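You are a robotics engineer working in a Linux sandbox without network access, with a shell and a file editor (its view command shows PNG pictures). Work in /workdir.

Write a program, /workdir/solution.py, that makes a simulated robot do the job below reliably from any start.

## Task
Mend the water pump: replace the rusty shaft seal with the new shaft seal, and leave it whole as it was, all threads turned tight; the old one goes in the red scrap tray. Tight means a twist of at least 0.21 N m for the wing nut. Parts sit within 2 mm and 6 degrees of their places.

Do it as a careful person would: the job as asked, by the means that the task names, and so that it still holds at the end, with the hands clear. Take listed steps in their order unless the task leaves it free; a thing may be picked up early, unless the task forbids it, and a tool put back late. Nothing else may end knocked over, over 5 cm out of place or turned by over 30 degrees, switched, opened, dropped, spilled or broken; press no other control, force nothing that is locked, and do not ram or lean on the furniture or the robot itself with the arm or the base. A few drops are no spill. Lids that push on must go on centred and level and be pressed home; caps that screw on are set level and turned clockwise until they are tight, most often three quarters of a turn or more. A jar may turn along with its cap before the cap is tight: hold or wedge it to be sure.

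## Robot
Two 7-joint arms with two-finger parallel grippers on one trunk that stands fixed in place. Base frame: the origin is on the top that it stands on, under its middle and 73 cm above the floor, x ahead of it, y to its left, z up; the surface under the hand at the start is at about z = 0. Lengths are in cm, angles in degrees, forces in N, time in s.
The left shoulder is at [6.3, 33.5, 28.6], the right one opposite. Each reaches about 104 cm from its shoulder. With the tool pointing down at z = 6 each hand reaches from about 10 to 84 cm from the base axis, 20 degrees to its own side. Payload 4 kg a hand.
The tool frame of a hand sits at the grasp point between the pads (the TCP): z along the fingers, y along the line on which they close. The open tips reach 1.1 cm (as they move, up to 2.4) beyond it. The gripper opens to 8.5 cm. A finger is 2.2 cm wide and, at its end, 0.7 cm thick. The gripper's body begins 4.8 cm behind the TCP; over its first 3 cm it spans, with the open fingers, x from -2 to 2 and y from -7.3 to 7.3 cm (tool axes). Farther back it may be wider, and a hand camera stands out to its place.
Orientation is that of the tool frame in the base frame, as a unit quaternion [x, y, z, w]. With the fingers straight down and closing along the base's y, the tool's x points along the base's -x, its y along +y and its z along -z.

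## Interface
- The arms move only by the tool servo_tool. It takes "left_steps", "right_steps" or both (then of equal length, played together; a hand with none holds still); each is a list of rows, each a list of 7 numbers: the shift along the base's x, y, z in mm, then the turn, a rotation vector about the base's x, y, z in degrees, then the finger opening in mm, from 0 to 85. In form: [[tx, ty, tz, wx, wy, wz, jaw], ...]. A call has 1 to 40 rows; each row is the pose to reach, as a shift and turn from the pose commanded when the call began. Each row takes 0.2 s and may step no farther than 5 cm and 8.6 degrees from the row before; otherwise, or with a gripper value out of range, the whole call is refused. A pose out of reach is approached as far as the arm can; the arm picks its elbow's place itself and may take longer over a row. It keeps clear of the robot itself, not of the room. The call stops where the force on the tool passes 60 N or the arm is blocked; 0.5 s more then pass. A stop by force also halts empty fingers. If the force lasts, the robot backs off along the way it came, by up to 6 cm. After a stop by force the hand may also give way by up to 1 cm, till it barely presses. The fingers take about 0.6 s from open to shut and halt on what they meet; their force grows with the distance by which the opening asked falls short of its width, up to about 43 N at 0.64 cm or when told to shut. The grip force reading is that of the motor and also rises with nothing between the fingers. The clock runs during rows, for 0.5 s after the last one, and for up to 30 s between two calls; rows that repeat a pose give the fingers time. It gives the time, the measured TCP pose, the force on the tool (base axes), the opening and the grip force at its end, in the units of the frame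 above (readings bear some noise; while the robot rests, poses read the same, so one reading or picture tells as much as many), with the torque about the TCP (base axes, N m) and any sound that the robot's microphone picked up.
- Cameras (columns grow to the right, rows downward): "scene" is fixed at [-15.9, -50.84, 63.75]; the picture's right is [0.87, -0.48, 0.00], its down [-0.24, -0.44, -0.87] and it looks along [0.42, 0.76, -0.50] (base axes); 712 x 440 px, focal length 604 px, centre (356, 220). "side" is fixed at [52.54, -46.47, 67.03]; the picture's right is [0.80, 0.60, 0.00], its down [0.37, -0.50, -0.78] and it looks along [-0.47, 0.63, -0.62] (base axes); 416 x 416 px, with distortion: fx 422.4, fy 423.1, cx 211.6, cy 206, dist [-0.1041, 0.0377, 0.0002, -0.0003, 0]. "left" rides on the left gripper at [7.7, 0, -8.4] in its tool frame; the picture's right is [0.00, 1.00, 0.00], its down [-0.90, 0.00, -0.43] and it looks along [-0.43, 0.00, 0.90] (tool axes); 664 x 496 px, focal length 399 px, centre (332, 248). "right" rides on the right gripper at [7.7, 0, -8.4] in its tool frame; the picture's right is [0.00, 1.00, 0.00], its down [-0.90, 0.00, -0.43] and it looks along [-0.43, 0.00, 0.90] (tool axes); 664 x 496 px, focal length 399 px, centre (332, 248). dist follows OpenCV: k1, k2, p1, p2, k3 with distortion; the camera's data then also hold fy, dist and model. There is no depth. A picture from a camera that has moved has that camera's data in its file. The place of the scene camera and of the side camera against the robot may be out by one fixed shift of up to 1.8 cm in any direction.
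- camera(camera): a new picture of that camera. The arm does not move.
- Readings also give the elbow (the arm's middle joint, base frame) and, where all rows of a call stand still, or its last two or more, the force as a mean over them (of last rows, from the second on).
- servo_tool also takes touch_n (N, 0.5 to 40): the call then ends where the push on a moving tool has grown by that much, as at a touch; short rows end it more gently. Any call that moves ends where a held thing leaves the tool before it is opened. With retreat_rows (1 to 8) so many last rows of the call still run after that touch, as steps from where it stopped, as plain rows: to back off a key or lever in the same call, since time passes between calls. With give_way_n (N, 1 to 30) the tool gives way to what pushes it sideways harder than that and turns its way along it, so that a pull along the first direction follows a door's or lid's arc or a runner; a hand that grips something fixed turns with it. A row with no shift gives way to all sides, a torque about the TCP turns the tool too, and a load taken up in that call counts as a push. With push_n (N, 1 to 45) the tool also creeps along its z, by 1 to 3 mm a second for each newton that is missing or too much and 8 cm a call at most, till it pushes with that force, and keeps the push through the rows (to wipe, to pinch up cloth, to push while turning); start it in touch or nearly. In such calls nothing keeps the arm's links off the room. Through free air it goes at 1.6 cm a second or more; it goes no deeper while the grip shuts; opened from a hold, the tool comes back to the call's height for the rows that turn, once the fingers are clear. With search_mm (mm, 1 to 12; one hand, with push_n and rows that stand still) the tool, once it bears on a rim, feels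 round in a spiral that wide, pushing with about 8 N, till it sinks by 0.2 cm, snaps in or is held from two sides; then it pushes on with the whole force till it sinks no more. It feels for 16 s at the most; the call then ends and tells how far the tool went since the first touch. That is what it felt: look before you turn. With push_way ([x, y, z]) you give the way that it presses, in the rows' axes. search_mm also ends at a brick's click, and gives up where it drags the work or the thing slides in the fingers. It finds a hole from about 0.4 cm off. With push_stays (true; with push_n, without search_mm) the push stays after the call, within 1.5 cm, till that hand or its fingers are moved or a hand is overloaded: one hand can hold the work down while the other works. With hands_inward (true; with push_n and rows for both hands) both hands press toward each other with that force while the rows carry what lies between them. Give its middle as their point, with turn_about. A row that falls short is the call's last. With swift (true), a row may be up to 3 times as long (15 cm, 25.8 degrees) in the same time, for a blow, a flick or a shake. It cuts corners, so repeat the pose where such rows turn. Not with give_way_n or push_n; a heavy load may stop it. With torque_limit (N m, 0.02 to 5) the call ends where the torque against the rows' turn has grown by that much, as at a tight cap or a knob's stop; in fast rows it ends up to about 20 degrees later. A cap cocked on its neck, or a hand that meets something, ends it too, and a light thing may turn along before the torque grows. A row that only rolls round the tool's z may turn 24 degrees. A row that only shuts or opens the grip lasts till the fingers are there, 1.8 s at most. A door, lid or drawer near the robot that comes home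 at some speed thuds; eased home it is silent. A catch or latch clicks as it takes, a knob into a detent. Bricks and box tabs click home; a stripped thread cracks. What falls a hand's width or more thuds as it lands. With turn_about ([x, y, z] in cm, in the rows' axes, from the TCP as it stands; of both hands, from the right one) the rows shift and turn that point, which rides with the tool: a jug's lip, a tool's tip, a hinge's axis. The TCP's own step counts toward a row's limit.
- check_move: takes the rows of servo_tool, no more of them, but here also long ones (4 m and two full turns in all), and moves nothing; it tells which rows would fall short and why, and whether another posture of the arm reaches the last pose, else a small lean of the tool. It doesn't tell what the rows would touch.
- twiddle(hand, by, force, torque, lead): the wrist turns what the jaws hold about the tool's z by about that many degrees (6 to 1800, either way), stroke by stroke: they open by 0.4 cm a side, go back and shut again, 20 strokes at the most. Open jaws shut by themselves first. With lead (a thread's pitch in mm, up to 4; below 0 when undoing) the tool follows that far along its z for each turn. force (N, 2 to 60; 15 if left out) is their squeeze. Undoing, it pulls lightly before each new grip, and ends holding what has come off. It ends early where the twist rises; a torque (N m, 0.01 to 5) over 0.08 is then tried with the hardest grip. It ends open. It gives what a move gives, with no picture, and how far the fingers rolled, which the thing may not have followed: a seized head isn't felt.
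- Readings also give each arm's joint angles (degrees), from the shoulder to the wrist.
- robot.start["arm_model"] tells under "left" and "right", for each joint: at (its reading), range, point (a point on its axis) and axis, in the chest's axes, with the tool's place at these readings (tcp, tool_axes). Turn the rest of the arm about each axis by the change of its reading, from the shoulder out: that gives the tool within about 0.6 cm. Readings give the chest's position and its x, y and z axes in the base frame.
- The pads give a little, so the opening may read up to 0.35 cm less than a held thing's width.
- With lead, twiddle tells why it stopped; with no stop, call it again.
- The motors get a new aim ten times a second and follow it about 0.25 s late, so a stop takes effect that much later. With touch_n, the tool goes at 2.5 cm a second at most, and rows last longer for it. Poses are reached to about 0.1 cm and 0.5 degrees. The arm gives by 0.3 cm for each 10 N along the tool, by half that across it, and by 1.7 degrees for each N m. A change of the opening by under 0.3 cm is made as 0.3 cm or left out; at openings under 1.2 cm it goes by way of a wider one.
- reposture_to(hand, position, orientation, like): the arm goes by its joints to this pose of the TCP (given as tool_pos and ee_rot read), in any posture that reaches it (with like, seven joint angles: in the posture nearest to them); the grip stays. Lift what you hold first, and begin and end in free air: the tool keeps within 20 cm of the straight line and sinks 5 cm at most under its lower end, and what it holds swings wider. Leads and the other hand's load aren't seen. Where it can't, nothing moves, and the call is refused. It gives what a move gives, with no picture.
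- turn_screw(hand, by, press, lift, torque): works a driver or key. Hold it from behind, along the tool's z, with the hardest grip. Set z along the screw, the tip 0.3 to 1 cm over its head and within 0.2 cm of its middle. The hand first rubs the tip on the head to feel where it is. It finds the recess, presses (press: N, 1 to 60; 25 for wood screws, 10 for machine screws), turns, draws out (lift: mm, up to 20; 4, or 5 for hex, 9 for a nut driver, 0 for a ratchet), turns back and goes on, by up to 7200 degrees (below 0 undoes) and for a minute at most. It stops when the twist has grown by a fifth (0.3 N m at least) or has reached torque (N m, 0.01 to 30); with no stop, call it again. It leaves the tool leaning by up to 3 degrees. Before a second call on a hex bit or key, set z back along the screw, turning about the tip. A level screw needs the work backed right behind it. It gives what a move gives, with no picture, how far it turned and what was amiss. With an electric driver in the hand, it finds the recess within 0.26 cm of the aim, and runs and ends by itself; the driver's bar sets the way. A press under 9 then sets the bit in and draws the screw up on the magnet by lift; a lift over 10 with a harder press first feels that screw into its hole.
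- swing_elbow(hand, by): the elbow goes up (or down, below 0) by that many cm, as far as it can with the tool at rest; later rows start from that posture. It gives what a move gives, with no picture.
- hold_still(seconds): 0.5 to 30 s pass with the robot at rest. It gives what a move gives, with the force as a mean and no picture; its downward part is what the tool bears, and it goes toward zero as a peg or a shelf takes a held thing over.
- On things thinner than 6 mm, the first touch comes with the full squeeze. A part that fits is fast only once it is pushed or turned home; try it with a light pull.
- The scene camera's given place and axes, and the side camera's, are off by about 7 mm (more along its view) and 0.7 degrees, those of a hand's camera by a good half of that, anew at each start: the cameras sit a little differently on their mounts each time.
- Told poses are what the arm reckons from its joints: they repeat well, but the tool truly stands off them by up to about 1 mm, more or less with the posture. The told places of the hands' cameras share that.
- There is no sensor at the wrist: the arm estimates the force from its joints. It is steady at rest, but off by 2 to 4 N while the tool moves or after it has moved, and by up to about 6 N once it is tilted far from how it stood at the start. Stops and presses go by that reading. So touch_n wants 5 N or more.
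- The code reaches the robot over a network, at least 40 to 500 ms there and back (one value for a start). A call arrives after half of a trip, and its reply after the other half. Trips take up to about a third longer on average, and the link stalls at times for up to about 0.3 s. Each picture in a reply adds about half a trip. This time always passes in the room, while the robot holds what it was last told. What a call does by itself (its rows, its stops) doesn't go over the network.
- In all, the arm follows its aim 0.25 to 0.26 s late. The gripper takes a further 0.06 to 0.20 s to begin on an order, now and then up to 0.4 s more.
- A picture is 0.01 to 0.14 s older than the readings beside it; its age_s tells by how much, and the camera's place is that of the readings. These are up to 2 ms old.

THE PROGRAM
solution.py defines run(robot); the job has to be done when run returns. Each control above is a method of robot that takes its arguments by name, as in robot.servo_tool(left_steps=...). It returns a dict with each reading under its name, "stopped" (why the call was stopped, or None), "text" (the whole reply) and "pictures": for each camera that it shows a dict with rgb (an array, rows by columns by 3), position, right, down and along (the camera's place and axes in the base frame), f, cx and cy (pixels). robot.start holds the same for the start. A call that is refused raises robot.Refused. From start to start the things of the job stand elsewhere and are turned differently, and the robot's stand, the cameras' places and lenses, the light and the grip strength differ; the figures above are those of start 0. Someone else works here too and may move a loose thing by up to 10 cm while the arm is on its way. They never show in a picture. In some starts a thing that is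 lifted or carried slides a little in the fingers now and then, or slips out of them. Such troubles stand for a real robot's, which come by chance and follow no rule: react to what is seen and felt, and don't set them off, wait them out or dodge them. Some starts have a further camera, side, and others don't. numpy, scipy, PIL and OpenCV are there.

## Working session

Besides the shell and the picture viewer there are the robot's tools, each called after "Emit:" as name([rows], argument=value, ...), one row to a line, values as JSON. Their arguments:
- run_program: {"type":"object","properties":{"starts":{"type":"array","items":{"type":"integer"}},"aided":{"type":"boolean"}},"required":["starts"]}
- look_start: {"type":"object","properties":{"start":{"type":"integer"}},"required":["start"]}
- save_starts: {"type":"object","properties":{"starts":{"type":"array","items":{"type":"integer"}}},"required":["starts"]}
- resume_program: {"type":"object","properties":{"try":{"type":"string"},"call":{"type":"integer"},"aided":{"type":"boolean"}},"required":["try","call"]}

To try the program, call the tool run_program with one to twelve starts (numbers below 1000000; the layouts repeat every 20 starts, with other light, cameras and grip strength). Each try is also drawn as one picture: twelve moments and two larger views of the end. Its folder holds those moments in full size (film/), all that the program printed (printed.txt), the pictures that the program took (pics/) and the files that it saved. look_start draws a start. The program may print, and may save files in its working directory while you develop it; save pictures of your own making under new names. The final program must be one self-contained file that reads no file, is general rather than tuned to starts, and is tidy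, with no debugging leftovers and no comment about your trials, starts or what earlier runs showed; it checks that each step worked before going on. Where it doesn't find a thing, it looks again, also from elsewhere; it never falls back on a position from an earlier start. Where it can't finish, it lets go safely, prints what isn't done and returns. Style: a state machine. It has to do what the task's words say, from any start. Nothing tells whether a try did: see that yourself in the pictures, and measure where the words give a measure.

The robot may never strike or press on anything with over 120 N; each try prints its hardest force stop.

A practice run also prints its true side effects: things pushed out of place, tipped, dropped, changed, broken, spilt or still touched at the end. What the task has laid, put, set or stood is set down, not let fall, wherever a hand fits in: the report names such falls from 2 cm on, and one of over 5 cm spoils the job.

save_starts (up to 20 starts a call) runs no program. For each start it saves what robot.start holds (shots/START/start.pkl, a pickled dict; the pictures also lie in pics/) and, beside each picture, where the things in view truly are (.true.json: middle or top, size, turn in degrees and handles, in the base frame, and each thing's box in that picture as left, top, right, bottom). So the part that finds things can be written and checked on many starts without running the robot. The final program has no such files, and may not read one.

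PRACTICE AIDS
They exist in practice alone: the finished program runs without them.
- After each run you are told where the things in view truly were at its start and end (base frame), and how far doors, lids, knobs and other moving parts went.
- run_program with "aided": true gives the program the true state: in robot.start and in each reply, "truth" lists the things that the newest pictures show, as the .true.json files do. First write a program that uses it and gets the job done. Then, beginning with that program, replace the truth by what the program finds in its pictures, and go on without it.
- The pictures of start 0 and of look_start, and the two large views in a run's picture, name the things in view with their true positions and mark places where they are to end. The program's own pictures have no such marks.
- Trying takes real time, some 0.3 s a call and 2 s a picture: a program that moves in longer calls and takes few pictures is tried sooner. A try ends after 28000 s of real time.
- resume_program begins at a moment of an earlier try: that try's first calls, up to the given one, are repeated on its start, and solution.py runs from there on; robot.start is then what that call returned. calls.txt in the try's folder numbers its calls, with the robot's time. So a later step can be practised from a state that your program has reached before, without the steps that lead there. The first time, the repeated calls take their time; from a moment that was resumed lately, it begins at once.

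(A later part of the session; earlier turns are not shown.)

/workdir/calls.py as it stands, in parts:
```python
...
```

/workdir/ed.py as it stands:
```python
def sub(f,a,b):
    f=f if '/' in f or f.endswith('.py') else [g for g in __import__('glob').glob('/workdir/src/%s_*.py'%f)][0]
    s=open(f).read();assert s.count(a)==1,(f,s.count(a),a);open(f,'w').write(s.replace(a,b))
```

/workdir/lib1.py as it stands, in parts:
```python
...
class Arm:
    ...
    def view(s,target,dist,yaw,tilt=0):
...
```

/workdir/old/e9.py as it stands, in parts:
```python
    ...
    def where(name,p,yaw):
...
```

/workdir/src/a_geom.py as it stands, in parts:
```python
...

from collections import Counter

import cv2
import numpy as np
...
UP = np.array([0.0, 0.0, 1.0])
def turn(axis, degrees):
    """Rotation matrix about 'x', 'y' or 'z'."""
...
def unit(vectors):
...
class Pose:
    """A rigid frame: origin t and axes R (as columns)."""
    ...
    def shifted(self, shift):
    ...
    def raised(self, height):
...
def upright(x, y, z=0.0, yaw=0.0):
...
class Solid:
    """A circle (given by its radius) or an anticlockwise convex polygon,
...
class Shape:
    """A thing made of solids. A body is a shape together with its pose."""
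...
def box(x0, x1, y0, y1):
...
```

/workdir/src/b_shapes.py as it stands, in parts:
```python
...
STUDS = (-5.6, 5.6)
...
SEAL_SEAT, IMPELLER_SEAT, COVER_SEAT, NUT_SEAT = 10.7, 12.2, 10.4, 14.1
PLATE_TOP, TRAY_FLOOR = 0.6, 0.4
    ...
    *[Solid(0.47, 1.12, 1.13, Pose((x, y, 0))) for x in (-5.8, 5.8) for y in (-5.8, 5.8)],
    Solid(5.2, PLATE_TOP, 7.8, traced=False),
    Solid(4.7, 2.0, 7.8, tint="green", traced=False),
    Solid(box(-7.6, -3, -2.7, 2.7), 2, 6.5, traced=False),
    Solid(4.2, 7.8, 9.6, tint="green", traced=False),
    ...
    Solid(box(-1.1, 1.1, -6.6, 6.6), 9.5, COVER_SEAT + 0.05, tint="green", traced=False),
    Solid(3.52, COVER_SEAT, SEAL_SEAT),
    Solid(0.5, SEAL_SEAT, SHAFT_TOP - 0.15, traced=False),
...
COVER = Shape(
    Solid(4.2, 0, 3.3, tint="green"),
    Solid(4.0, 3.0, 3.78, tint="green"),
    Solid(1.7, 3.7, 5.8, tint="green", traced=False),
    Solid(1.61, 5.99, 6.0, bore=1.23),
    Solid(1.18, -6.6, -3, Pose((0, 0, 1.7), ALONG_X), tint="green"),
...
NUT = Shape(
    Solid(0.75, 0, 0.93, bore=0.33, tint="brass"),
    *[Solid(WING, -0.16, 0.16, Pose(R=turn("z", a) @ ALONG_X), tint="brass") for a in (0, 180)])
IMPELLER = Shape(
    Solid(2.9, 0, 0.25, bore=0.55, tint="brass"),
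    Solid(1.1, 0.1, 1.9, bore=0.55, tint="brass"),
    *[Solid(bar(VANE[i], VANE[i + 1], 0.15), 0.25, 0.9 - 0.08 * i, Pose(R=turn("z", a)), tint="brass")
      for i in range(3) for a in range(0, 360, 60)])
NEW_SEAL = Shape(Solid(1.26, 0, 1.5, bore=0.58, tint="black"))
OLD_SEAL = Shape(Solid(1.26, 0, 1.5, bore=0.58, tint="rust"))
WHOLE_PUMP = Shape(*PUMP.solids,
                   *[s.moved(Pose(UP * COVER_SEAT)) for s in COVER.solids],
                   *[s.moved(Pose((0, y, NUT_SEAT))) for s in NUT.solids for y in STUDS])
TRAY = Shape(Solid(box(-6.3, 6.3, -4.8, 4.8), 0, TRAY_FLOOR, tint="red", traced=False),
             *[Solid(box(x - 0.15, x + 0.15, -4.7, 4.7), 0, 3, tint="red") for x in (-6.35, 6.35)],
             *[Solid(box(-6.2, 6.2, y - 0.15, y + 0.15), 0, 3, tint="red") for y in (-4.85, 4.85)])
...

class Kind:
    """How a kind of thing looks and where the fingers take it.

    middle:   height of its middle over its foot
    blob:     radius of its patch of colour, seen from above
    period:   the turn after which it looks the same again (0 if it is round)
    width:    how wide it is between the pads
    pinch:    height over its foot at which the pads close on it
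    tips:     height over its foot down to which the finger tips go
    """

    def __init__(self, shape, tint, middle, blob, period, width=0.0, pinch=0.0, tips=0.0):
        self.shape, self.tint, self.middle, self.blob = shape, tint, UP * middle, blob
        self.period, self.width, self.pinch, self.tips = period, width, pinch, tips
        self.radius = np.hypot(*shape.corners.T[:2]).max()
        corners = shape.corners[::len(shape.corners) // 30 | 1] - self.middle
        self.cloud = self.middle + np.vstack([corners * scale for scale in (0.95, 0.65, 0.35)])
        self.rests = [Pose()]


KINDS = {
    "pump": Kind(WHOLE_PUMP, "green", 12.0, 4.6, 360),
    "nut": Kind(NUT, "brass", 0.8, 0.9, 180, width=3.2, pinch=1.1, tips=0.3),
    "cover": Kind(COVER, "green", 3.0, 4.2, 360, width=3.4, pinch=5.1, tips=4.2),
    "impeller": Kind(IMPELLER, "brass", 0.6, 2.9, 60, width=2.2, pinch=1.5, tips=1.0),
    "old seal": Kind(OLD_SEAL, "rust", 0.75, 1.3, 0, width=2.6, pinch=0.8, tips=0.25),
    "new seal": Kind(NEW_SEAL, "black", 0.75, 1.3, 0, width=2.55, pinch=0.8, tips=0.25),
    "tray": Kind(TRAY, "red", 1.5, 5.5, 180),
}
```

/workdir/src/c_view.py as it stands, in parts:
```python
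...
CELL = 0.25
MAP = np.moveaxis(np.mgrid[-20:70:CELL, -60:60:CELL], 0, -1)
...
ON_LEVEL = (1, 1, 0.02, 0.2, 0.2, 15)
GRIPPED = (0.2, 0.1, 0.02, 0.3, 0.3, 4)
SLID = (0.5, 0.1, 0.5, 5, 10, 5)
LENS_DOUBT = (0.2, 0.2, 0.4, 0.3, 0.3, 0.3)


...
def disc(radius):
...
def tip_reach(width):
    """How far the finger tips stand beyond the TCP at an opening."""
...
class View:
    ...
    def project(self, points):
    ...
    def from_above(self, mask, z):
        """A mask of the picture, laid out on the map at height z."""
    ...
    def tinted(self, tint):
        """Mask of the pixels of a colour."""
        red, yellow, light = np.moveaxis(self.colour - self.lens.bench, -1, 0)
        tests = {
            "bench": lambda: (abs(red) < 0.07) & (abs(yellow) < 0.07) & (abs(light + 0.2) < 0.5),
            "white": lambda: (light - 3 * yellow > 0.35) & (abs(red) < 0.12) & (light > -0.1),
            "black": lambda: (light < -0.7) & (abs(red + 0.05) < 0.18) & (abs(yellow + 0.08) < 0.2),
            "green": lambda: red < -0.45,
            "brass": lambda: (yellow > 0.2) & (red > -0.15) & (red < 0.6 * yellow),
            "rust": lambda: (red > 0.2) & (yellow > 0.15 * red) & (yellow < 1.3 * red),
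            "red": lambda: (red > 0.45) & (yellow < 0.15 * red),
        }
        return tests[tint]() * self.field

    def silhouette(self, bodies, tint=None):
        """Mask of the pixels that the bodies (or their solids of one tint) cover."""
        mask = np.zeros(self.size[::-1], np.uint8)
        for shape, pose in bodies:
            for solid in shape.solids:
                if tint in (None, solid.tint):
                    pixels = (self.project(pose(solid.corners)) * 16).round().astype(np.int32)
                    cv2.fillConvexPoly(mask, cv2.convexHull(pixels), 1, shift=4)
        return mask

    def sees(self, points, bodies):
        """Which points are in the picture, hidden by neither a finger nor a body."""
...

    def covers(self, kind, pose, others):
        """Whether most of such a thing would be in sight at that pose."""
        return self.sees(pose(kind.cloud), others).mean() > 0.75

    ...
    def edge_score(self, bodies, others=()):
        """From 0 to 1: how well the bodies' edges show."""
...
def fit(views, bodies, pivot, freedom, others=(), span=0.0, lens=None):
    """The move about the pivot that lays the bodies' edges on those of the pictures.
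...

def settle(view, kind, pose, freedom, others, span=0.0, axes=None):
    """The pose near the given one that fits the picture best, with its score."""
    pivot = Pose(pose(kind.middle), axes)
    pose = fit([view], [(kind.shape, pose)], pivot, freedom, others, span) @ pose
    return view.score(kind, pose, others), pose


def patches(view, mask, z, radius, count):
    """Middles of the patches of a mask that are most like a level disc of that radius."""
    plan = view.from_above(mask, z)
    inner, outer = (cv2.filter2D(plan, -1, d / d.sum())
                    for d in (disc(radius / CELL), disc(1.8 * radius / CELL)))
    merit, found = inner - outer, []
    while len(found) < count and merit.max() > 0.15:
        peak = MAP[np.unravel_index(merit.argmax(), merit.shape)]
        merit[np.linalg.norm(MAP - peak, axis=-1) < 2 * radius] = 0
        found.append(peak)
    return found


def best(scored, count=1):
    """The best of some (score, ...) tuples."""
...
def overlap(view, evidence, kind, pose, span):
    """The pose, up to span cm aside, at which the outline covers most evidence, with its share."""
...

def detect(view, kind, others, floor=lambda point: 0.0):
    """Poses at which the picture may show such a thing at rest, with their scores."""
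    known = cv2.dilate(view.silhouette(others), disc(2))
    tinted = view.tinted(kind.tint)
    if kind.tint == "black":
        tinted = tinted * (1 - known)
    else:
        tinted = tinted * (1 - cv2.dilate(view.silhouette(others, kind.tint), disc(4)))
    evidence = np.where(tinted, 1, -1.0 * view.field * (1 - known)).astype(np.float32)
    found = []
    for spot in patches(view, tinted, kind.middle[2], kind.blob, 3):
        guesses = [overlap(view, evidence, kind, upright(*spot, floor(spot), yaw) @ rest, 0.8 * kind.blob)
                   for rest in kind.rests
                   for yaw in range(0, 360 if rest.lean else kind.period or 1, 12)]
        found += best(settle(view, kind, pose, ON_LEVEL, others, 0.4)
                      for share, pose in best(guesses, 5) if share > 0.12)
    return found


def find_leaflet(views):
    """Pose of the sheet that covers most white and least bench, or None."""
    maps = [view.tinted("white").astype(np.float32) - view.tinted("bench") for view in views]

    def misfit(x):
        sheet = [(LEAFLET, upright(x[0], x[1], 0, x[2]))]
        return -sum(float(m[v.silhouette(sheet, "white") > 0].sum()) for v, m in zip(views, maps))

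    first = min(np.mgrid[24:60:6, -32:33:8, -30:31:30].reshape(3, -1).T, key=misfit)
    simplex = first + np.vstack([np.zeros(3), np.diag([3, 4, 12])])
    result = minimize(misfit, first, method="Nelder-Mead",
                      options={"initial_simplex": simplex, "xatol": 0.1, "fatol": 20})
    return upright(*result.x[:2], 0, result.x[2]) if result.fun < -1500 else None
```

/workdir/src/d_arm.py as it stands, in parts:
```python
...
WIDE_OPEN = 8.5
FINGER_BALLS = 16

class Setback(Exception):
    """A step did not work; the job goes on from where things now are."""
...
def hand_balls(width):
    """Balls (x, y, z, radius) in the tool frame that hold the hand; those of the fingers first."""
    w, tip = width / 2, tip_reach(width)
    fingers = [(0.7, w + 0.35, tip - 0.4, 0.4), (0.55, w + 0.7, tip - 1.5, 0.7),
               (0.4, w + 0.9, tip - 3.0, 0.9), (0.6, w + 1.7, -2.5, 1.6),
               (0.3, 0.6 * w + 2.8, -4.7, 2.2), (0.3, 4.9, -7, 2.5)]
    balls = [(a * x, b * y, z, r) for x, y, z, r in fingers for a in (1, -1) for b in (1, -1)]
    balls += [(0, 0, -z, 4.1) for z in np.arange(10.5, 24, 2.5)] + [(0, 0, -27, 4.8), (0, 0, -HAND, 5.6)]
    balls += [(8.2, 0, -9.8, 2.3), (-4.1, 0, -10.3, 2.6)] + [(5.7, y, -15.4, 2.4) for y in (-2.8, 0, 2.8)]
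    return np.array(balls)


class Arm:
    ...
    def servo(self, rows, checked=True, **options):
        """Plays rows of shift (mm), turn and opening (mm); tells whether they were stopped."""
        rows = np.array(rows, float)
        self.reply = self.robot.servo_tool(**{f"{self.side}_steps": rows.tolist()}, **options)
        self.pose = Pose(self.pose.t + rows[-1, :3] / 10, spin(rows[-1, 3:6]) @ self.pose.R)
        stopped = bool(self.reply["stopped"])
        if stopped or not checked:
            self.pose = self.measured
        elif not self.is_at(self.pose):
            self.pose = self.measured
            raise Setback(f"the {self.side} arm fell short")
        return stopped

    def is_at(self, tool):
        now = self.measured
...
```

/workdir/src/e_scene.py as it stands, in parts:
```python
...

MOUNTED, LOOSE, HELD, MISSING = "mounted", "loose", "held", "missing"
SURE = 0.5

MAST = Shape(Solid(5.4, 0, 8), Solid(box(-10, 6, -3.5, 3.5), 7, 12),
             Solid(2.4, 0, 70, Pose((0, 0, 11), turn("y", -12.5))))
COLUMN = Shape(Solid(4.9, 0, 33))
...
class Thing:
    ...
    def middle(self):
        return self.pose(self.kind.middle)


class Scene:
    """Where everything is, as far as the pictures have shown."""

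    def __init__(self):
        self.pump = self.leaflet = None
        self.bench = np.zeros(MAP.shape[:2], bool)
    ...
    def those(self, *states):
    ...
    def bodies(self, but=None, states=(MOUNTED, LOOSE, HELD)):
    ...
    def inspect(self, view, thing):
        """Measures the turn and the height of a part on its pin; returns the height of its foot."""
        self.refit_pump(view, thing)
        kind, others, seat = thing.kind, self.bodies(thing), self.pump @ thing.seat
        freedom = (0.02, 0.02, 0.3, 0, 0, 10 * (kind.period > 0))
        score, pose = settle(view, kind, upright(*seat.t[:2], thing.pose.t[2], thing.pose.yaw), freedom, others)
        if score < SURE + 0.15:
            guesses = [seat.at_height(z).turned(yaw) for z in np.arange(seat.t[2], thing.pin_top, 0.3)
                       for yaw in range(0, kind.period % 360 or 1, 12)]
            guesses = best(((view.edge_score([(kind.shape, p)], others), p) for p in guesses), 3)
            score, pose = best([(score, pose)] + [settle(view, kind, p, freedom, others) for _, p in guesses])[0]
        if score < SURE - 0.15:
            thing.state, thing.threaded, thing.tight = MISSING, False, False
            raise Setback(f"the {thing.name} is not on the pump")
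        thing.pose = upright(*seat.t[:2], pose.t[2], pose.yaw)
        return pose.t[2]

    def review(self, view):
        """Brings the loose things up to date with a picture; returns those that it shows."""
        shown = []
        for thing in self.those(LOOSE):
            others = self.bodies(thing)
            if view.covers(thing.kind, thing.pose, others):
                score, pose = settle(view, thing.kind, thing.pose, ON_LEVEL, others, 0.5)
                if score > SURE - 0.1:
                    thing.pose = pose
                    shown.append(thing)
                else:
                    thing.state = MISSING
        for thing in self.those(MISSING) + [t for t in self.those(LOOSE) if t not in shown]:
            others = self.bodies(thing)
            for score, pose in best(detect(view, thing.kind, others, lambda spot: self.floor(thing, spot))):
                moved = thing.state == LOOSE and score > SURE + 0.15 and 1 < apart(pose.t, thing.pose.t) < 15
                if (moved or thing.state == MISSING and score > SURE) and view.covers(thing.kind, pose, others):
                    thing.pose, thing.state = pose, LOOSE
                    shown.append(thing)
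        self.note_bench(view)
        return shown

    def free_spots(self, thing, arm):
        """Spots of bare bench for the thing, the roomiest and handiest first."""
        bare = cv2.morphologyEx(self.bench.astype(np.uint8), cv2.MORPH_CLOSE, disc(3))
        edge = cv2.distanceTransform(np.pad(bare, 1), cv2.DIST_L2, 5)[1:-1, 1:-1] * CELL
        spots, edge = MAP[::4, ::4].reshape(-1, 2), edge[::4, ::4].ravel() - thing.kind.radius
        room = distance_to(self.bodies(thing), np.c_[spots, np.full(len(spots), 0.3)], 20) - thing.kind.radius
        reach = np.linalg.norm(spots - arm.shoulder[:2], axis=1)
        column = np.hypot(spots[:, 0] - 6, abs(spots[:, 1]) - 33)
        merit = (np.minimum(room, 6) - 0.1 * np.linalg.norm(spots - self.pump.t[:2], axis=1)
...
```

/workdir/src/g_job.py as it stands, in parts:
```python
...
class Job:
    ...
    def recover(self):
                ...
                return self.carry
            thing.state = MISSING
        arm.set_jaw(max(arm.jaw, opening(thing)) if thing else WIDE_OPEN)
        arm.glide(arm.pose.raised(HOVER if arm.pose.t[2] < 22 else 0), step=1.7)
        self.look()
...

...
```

View /workdir/v/a.png

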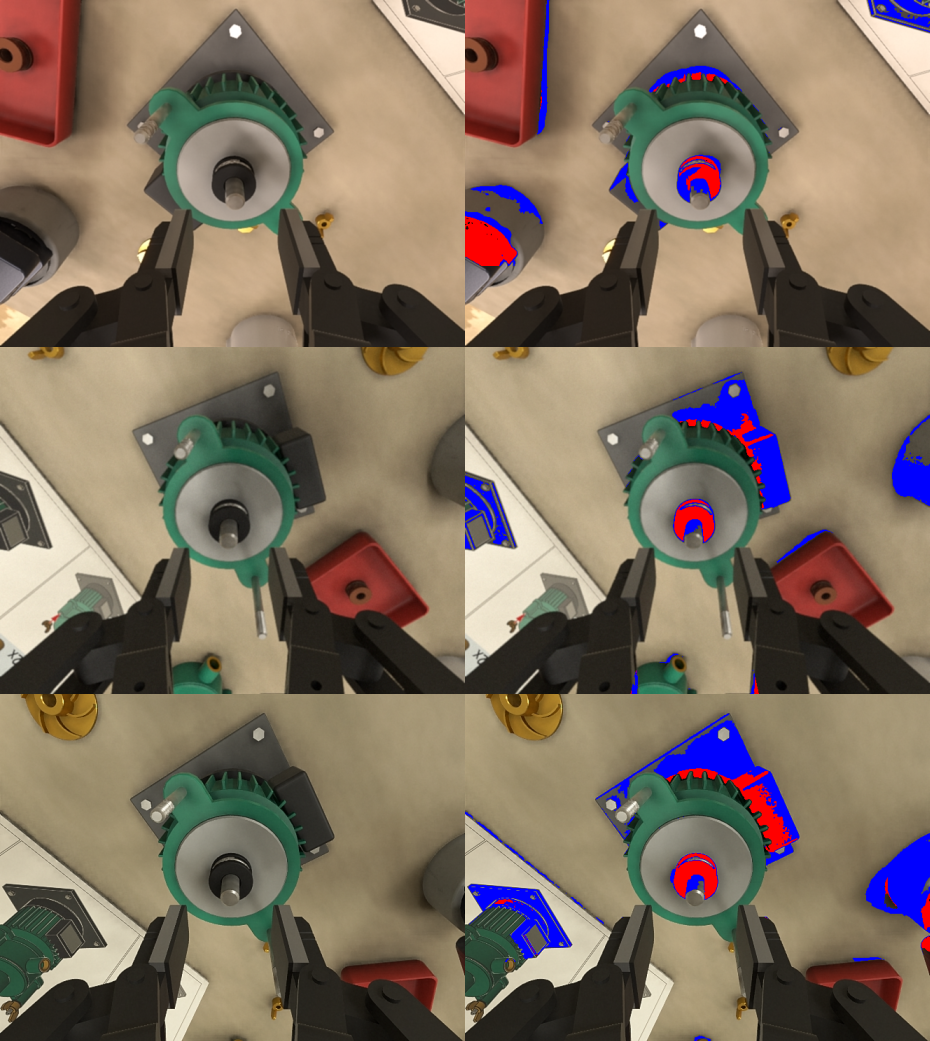

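```bash
cd /workdir && python3 - <<'E'
from ed import sub
import re
# ---------------- shapes
sub('b','Solid(5.2, PLATE_TOP, 7.8, traced=False),','Solid(5.2, PLATE_TOP, 7.8, tint="black", traced=False),')
sub('b','Solid(box(-7.6, -3, -2.7, 2.7), 2, 6.5, traced=False),','Solid(box(-7.6, -3, -2.7, 2.7), 2, 6.5, tint="black", traced=False),')
sub('b','Solid(3.52, COVER_SEAT, SEAL_SEAT),','Solid(3.52, COVER_SEAT, SEAL_SEAT, tint="steel"),')
sub('b','Solid(1.61, 5.99, 6.0, bore=1.23),','Solid(1.61, 5.99, 6.0, bore=1.23, tint="brass"),')
s=open('src/b_shapes.py').read();s=s[:s.index('class Kind:')]+'''class Kind:
    """How a kind of thing looks and where the fingers can take it.

    middle:   height of its middle over its foot
    blob:     radius of its patch of colour, seen from above
    period:   the turn after which it looks the same again (0 if it is round)
    step:     the turn from one way of gripping it to the next
    sway:     the greatest lean at which it may be let go
    handles:  for each place that the pads can close on, the usual one first: its middle,
              its width along x, y and z, and how far below the middle the finger tips go
    """

    def __init__(self, shape, tint, middle, blob, period, step=0.0, sway=0.0, handles=()):
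        self.shape, self.tint, self.middle, self.blob = shape, tint, UP * middle, blob
        self.period, self.step, self.sway, self.handles = period, step, sway, handles
        self.radius = np.hypot(*shape.corners.T[:2]).max()
        corners = shape.corners[::len(shape.corners) // 30 | 1] - self.middle
        self.cloud = self.middle + np.vstack([corners * scale for scale in (0.95, 0.65, 0.35)])

    def lowest(self, pose):
        return pose(self.shape.corners)[:, 2].min()

    def grounded(self, rotation):
        """The pose in which it touches level ground when it is turned like that."""
        pose = Pose(-rotation @ self.middle, rotation)
        return pose.raised(-self.lowest(pose))


SEAL_HANDLE = ((0, 0, 0.8), (2.57, 2.57, 1.5), 0.55)
KINDS = {
    "pump": Kind(WHOLE_PUMP, "green", middle=12.0, blob=4.6, period=360),
    "tray": Kind(TRAY, "red", middle=1.5, blob=5.5, period=180),
    "nut": Kind(NUT, "brass", middle=0.8, blob=0.9, period=180, step=90, sway=27,
                handles=[((0, 0, 1.1), (1.5, 3.2, 1.9), 0.8)]),
    "cover": Kind(COVER, "green", middle=3.0, blob=4.2, period=360, step=22.5, sway=42,
                  handles=[((0, 0, 5.1), (3.4, 3.4, None), 0.9), ((-5.8, 0, 1.7), (None, 2.4, 2.4), 0.8),
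                           *[((0, 1.04 * y, 1.85), (1.7, None, 3.7), 0.8) for y in STUDS]]),
    "impeller": Kind(IMPELLER, "brass", middle=0.6, blob=2.9, period=60, step=22.5, sway=63,
                     handles=[((0, 0, 1.5), (2.2, 2.2, None), 0.5), ((0, 0, 0.2), (5.8, 5.8, None), 0.9)]),
    "old seal": Kind(OLD_SEAL, "rust", middle=0.75, blob=1.3, period=0, step=7.5, sway=90, handles=[SEAL_HANDLE]),
    "new seal": Kind(NEW_SEAL, "black", middle=0.75, blob=1.3, period=0, step=7.5, sway=33, handles=[SEAL_HANDLE]),
}

'''
open('src/b_shapes.py','w').write(s)
sub('a','from collections import Counter\n','from collections import Counter\nfrom itertools import product\n')

# ---------------- view
sub('c','SLID = (0.5, 0.1, 0.5, 5, 10, 5)\n','SLID = (0.5, 0.1, 0.5, 5, 10, 5)\nFREE = (1, 1, 1, 15, 15, 15)\n')
sub('c','''        """Mask of the pixels that the bodies (or their solids of one tint) cover."""
        mask = np.zeros(self.size[::-1], np.uint8)
        for shape, pose in bodies:
            for solid in shape.solids:
                if tint in (None, solid.tint):
                    pixels = (self.project(pose(solid.corners)) * 16).round().astype(np.int32)
                    cv2.fillConvexPoly(mask, cv2.convexHull(pixels), 1, shift=4)
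        return mask
''','''        """Mask of the pixels that the bodies cover, or their solids of one tint; steel hides those."""
        mask = np.zeros(self.size[::-1], np.uint8)
        for shape, pose in bodies:
            for solid in shape.solids:
                wanted = tint in (None, solid.tint)
                if wanted or solid.tint == "steel":
                    pixels = (self.project(pose(solid.corners)) * 16).round().astype(np.int32)
                    cv2.fillConvexPoly(mask, cv2.convexHull(pixels), int(wanted), shift=4)
        return mask

    def evidence(self, tint, others):
        """For each pixel: 1 if no other body explains its tint, -1 if it shows open ground, else 0."""
        known = cv2.dilate(self.silhouette(others), disc(2))
        found = self.tinted(tint) > cv2.dilate(self.silhouette(others, tint), disc(4))
        if tint == "black":
            # In front of other bodies, only its deep black wall tells rubber from shadow.
            wall = cv2.erode(found * self.tinted("deep black"), disc(1))
            found &= (known == 0) | (cv2.dilate(wall, disc(9)) > 0)
        return np.where(found, 1, -1.0 * (self.field > known)).astype(np.float32)
''')
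sub('c','''            "green": lambda''','''            "deep black": lambda: light < -2.0,
            "green": lambda''')
sub('c','''def settle(view, kind, pose, freedom, others, span=0.0, axes=None):
    """The pose near the given one that fits the picture best, with its score."""
    pivot = Pose(pose(kind.middle), axes)
    pose = fit([view], [(kind.shape, pose)], pivot, freedom, others, span) @ pose
    return view.score(kind, pose, others), pose


def patches(view, mask, z, radius, count):
    """Middles of the patches of a mask that are most like a level disc of that radius."""
    plan = view.from_above(mask, z)
    inner, outer = (cv2.filter2D(plan, -1, d / d.sum())
                    for d in (disc(radius / CELL), disc(1.8 * radius / CELL)))
    merit, found = inner - outer, []
    while len(found) < count and merit.max() > 0.15:
        peak = MAP[np.unravel_index(merit.argmax(), merit.shape)]
        merit[np.linalg.norm(MAP - peak, axis=-1) < 2 * radius] = 0
        found.append(peak)
    return found
''','''def settle(views, kind, pose, freedom, others, span=0.0, axes=None):
    """The pose near the given one that fits the pictures best, with its score."""
    pivot = Pose(pose(kind.middle), axes)
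    pose = fit(views, [(kind.shape, pose)], pivot, freedom, others, span) @ pose
    return np.mean([view.score(kind, pose, others) for view in views]), pose


def patches(maps, heights, radius):
    """Middles of up to three patches, in maps of those heights, that are like a disc of that radius."""
    inner, outer = (np.array([cv2.filter2D(plan, -1, d / d.sum()) for plan in maps])
                    for d in (disc(radius / CELL), disc(1.8 * radius / CELL)))
    merit, found = inner - outer, []
    while len(found) < 3 and merit.max() > 0.15:
        level, i, j = np.unravel_index(merit.argmax(), merit.shape)
        merit[:, np.linalg.norm(MAP - MAP[i, j], axis=-1) < 2 * radius] = 0
        found.append(np.r_[MAP[i, j], heights[level]])
    return found
''')
s=open('src/c_view.py').read();a,b=s.index('def detect('),s.index('def find_leaflet')
s=s[:a]+'''def detect(view, kind, others, floor=lambda point: 0.0):
    """Poses at which the picture may show such a thing on its foot, with their scores."""
    evidence, z, found = view.evidence(kind.tint, others), kind.middle[2], []
    for spot in patches([view.from_above(evidence > 0, z)], [z], kind.blob):
        guesses = [overlap(view, evidence, kind, upright(*spot[:2], floor(spot), yaw), 0.8 * kind.blob)
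                   for yaw in range(0, kind.period or 1, 12)]
        found += best(settle([view], kind, pose, ON_LEVEL, others, 0.4)
                      for share, pose in best(guesses, 5) if share > 0.12)
    return found


def sightings(views, kind, others):
    """Points, at any height, at which the pictures agree on a patch of the thing's colour."""
    evidence, heights = [view.evidence(kind.tint, others) for view in views], np.arange(kind.middle[2], 19)
    votes = [sum(view.from_above(e, z) for view, e in zip(views, evidence)).clip(0, 3) * (1 - z / 100)
             for z in heights]
    return patches(votes, heights, kind.blob)


def locate(views, kind, point, others):
    """Poses, turned any way, at which the pictures may show the thing near the point, with their scores."""
    evidence = [view.evidence(kind.tint, others) for view in views]
    eyes = np.array([view.pose.t for view in views])

    def placed(rotation):
        pose = Pose(point - rotation @ kind.middle, rotation)
        shares, poses = zip(*(overlap(view, e, kind, pose, 0.8 + 0.4 * kind.blob) for view, e in zip(views, evidence)))
        rays = unit([p(kind.middle) for p in poses] - eyes)
        across = np.eye(3) - rays[:, :, None] * rays[:, None]
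        shift = np.linalg.solve(across.sum(0) + 1e-3 * np.eye(3), np.einsum("nij,nj->i", across, eyes - point))
        return np.mean(shares), pose.shifted(shift)

    guesses = []
    for lean in range(0, 181 if kind.period else 91, 18):
        ways = np.linspace(0, 360, 1 + int(18 * np.sin(np.radians(lean))), endpoint=False)
        guesses += best((placed(turn("z", way) @ turn("y", lean) @ turn("z", yaw))
                         for way in ways for yaw in range(0, kind.period or 1, 20)), 3)
    return [settle(views, kind, pose, FREE, others, 0.3) for share, pose in best(guesses, 20) if share > 0.08]


'''+s[b:]
open('src/c_view.py','w').write(s)

# ---------------- arm
sub('d','FINGER_BALLS = 16','SLACK = 1.3\nFINGER_BALLS = 24')
sub('d','''    """Balls (x, y, z, radius) in the tool frame that hold the hand; those of the fingers first."""
    w, tip = width / 2, tip_reach(width)
    fingers = [(0.7, w + 0.35, tip - 0.4, 0.4), (0.55, w + 0.7, tip - 1.5, 0.7),''',
'''    """Balls (x, y, z, radius) in the tool frame that hold the hand; those of the fingers first."""
    w, tip = width / 2, tip_reach(width - SLACK)
    fingers = [(1.08, w, tip, 0), (1.08, w + 0.7, tip, 0),
               (0.7, w + 0.35, tip - 0.4, 0.4), (0.55, w + 0.7, tip - 1.5, 0.7),''')
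sub('d','''        rows = np.array(rows, float)
''','''        rows, held = np.array(rows, float), self.width if self.jaw == 0 and self.squeeze > 10 else 0
''')
sub('d','''            raise Setback(f"the {self.side} arm fell short")
''','''            raise Setback(f"the {self.side} arm fell short")
        if self.width < held / 3 - 0.1:
            raise Setback(f"the {self.side} hand has lost what it held")
''')

# ---------------- scene
sub('e','''MOUNTED, LOOSE, HELD, MISSING = "mounted", "loose", "held", "missing"
SURE = 0.5
''','''# A missing thing most likely stands on its foot somewhere; a fallen one may lie any way.
MOUNTED, LOOSE, HELD, MISSING, FALLEN = "mounted", "loose", "held", "missing", "fallen"
SURE = 0.5
''')
sub('e','''MAST = Shape(Solid(5.4, 0, 8), Solid(box(-10, 6, -3.5, 3.5), 7, 12),
             Solid(2.4, 0, 70, Pose((0, 0, 11), turn("y", -12.5))))''','''MAST = Shape(Solid(5.4, 0, 8, tint="black"), Solid(box(-10, 6, -3.5, 3.5), 7, 12, tint="black"),
             Solid(2.4, 0, 70, Pose((0, 0, 11), turn("y", -12.5)), tint="black"))''')
sub('e','''        return self.pose(self.kind.middle)

''','''        return self.pose(self.kind.middle)

    @property
    def astray(self):
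        """Whether it lies loose on the pump, or not on its foot."""
        return self.state == LOOSE and (self.pose.lean > 4 or self.pose.t[2] > 2)

''')
sub('e','score, pose = settle(view, kind, upright(','score, pose = settle([view], kind, upright(')
sub('e','[settle(view, kind, p, freedom, others) for','[settle([view], kind, p, freedom, others) for')
sub('e','thing.state, thing.threaded, thing.tight = MISSING, False, False\n            raise Setback(f"the {thing.name} is not on the pump")','thing.state, thing.threaded, thing.tight = FALLEN, False, False\n            raise Setback(f"the {thing.name} is not in its place")')
sub('e','settle(view, thing.kind, thing.pose, ON_LEVEL, others, 0.5)','settle([view], thing.kind, thing.pose, ON_LEVEL, others, 0.5)')
sub('e','''                else:
                    thing.state = MISSING
        for thing in self.those(MISSING) + [t for t in self.those(LOOSE) if t not in shown]:''','''                elif np.linalg.norm(view.pose.t - thing.middle) < 50:
                    thing.state = FALLEN if thing.astray else MISSING
        for thing in self.those(MISSING) + [t for t in self.those(LOOSE) if t not in shown and not t.astray]:''')
sub('e','''    def free_spots(self''','''    def relocate(self, thing, views):
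        """Finds the thing, however it lies, in close pictures of one place."""
        kind, others = thing.kind, self.bodies(thing)
        for point in sightings(views, kind, others):
            close = [view for view in views if view.covers(kind, Pose(point - kind.middle), others, 0.4)]
            for score, pose in best(locate(close, kind, point, others)) if len(close) > 1 else []:
                floor = self.floor(thing, pose.t)
                if pose.lean < 25 and abs(pose.t[2] - floor) < 1:
                    level = settle(close, kind, upright(*pose.t[:2], floor, pose.yaw), ON_LEVEL, others, 0.3)
                    score, pose = best([level, (score - 0.03, pose)])[0]
                edges = np.mean([view.edge_score([(kind.shape, pose)], others) for view in close])
                if score > SURE and edges > SURE - 0.1:
                    thing.pose, thing.state = pose, LOOSE
                    return

    def free_spots(self''')
sub('c','''    def covers(self, kind, pose, others):
        """Whether most of such a thing would be in sight at that pose."""
        return self.sees(pose(kind.cloud), others).mean() > 0.75''','''    def covers(self, kind, pose, others, share=0.75):
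        """Whether that share of such a thing would be in sight at that pose."""
        return self.sees(pose(kind.cloud), others).mean() > share''')
E
grep -n "opening\|kind.width\|kind.pinch\|grasps(\|settle(" src/f_plan.py src/g_job.py | cut -c1-150; python3 calls.py 018_start1004 59 65 | cut -c1-250
```

```text
src/f_plan.py:8:def opening(thing):
src/f_plan.py:9:    return thing.kind.width + 1.3
src/f_plan.py:12:def grasps(thing, tilt):
src/f_plan.py:15:    depth = (kind.pinch - kind.tips - 1.0 * np.sin(lean)) / np.cos(lean)
src/f_plan.py:16:    back = Pose(UP * (depth - tip_reach(kind.width)))
src/f_plan.py:18:    return [tool_pose(UP * kind.pinch, yaw, t) @ back for yaw in yaws for t in {tilt, -tilt}]
src/f_plan.py:53:        gaps = self.gaps(arm, tools, opening(thing), thing).min(0)
src/f_plan.py:103:        for grasp in grasps(thing, tilt):
src/f_plan.py:109:            eye, top = tool.raised(HOVER)(CAMERA_MOUNT.t), thing.pose([UP * thing.kind.pinch])
src/f_plan.py:119:        free = (self.gaps(arm, tools, opening(nut), nut).min(1) > 0.05) & [arm.reaches(t) for t in tools]
src/g_job.py:181:        arm.set_jaw(opening(thing))
src/g_job.py:203:        if abs(arm.width - thing.kind.width) > 0.35:
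src/g_job.py:221:            best(settle(view, thing.kind, guess, freedom, others, span, tool.R) for guess in guesses)[0]
src/g_job.py:264:        arm.set_jaw(opening(thing))
src/g_job.py:311:        arm.set_jaw(opening(nut))
src/g_job.py:336:        self.arm.set_jaw(opening(self.thing))
src/g_job.py:355:                arm.roll(left - stroke, min(top - arm.pose.t[2], 0), opening(nut))
src/g_job.py:365:        if arm.feel((nut.pose @ grasps(nut, 0)[0]).t[2], 10) > 0.2:
src/g_job.py:381:                arm.roll(-stroke, 0, opening(nut))
src/g_job.py:397:                arm.roll(angle - stroke, 0, opening(nut))
src/g_job.py:403:        arm.set_jaw(opening(nut))
src/g_job.py:425:        arm.set_jaw(max(arm.jaw, opening(thing)) if thing else WIDE_OPEN)
59 servo (11, 0.0, 0.0, -35.0, 0.0, 0.0, 0.0, 45.0) {'touch_n': 10} ->t213 [24.0, -12.63, 17.24] ax [-0.1  0.1] y100.0 F [-0.1, -1.0, -0.3] w 4.51 g 0.0 
60 servo (2, 0.0, 0.0, 0.0, 0.0, 0.0, 0.0, 0.0)  ->t215 [23.99, -12.65, 17.28] ax [-0.1  0.1] y100.0 F [0.4, -1.5, -0.9] w 3.16 g 33.3 
61 servo (5, 0.0, 0.0, 16.6, 0.0, 0.0, 0.0, 0.0) {'touch_n': 15} ->t217 [23.97, -12.56, 18.92] ax [-0.1  0.1] y100.0 F [0.4, -1.3, -3.0] w 3.16 g 34.2 
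62 servo (3, 0.0, 0.0, 22.0, 0.0, 0.0, 0.0, 0.0)  ->t218 [23.98, -12.6, 21.14] ax [-0.1  0.1] y100.0 F [-0.1, -2.0, -2.0] w 3.11 g 34.0 
63 servo (8, 0.2, -93.9, -105.0, 0.0, 0.0, 20.2, 0.0)  ->t221 [24.11, -20.16, 13.09] ax [ 0.1 -0.1] y115.6 F [-1.3, -1.3, -2.2] w 0.0 g 26.6 stopped in row 7 (left hand): the held t
64 servo (2, 0.0, 0.0, 0.0, 0.0, 0.0, 0.0, 0.0)  ->t222 [24.13, -20.15, 13.09] ax [ 0.  -0.2] y115.5 F [-0.8, -1.2, -1.8] w 0.0 g 27.4 
65 servo (2, 0.0, 0.0, 0.0, 0.0, 0.0, 0.0, 45.0)  ->t224 [24.13, -20.15, 13.08] ax [ 0.  -0.2] y115.6 F [-0.8, -1.2, -1.8] w 4.56 g 0.0 
```

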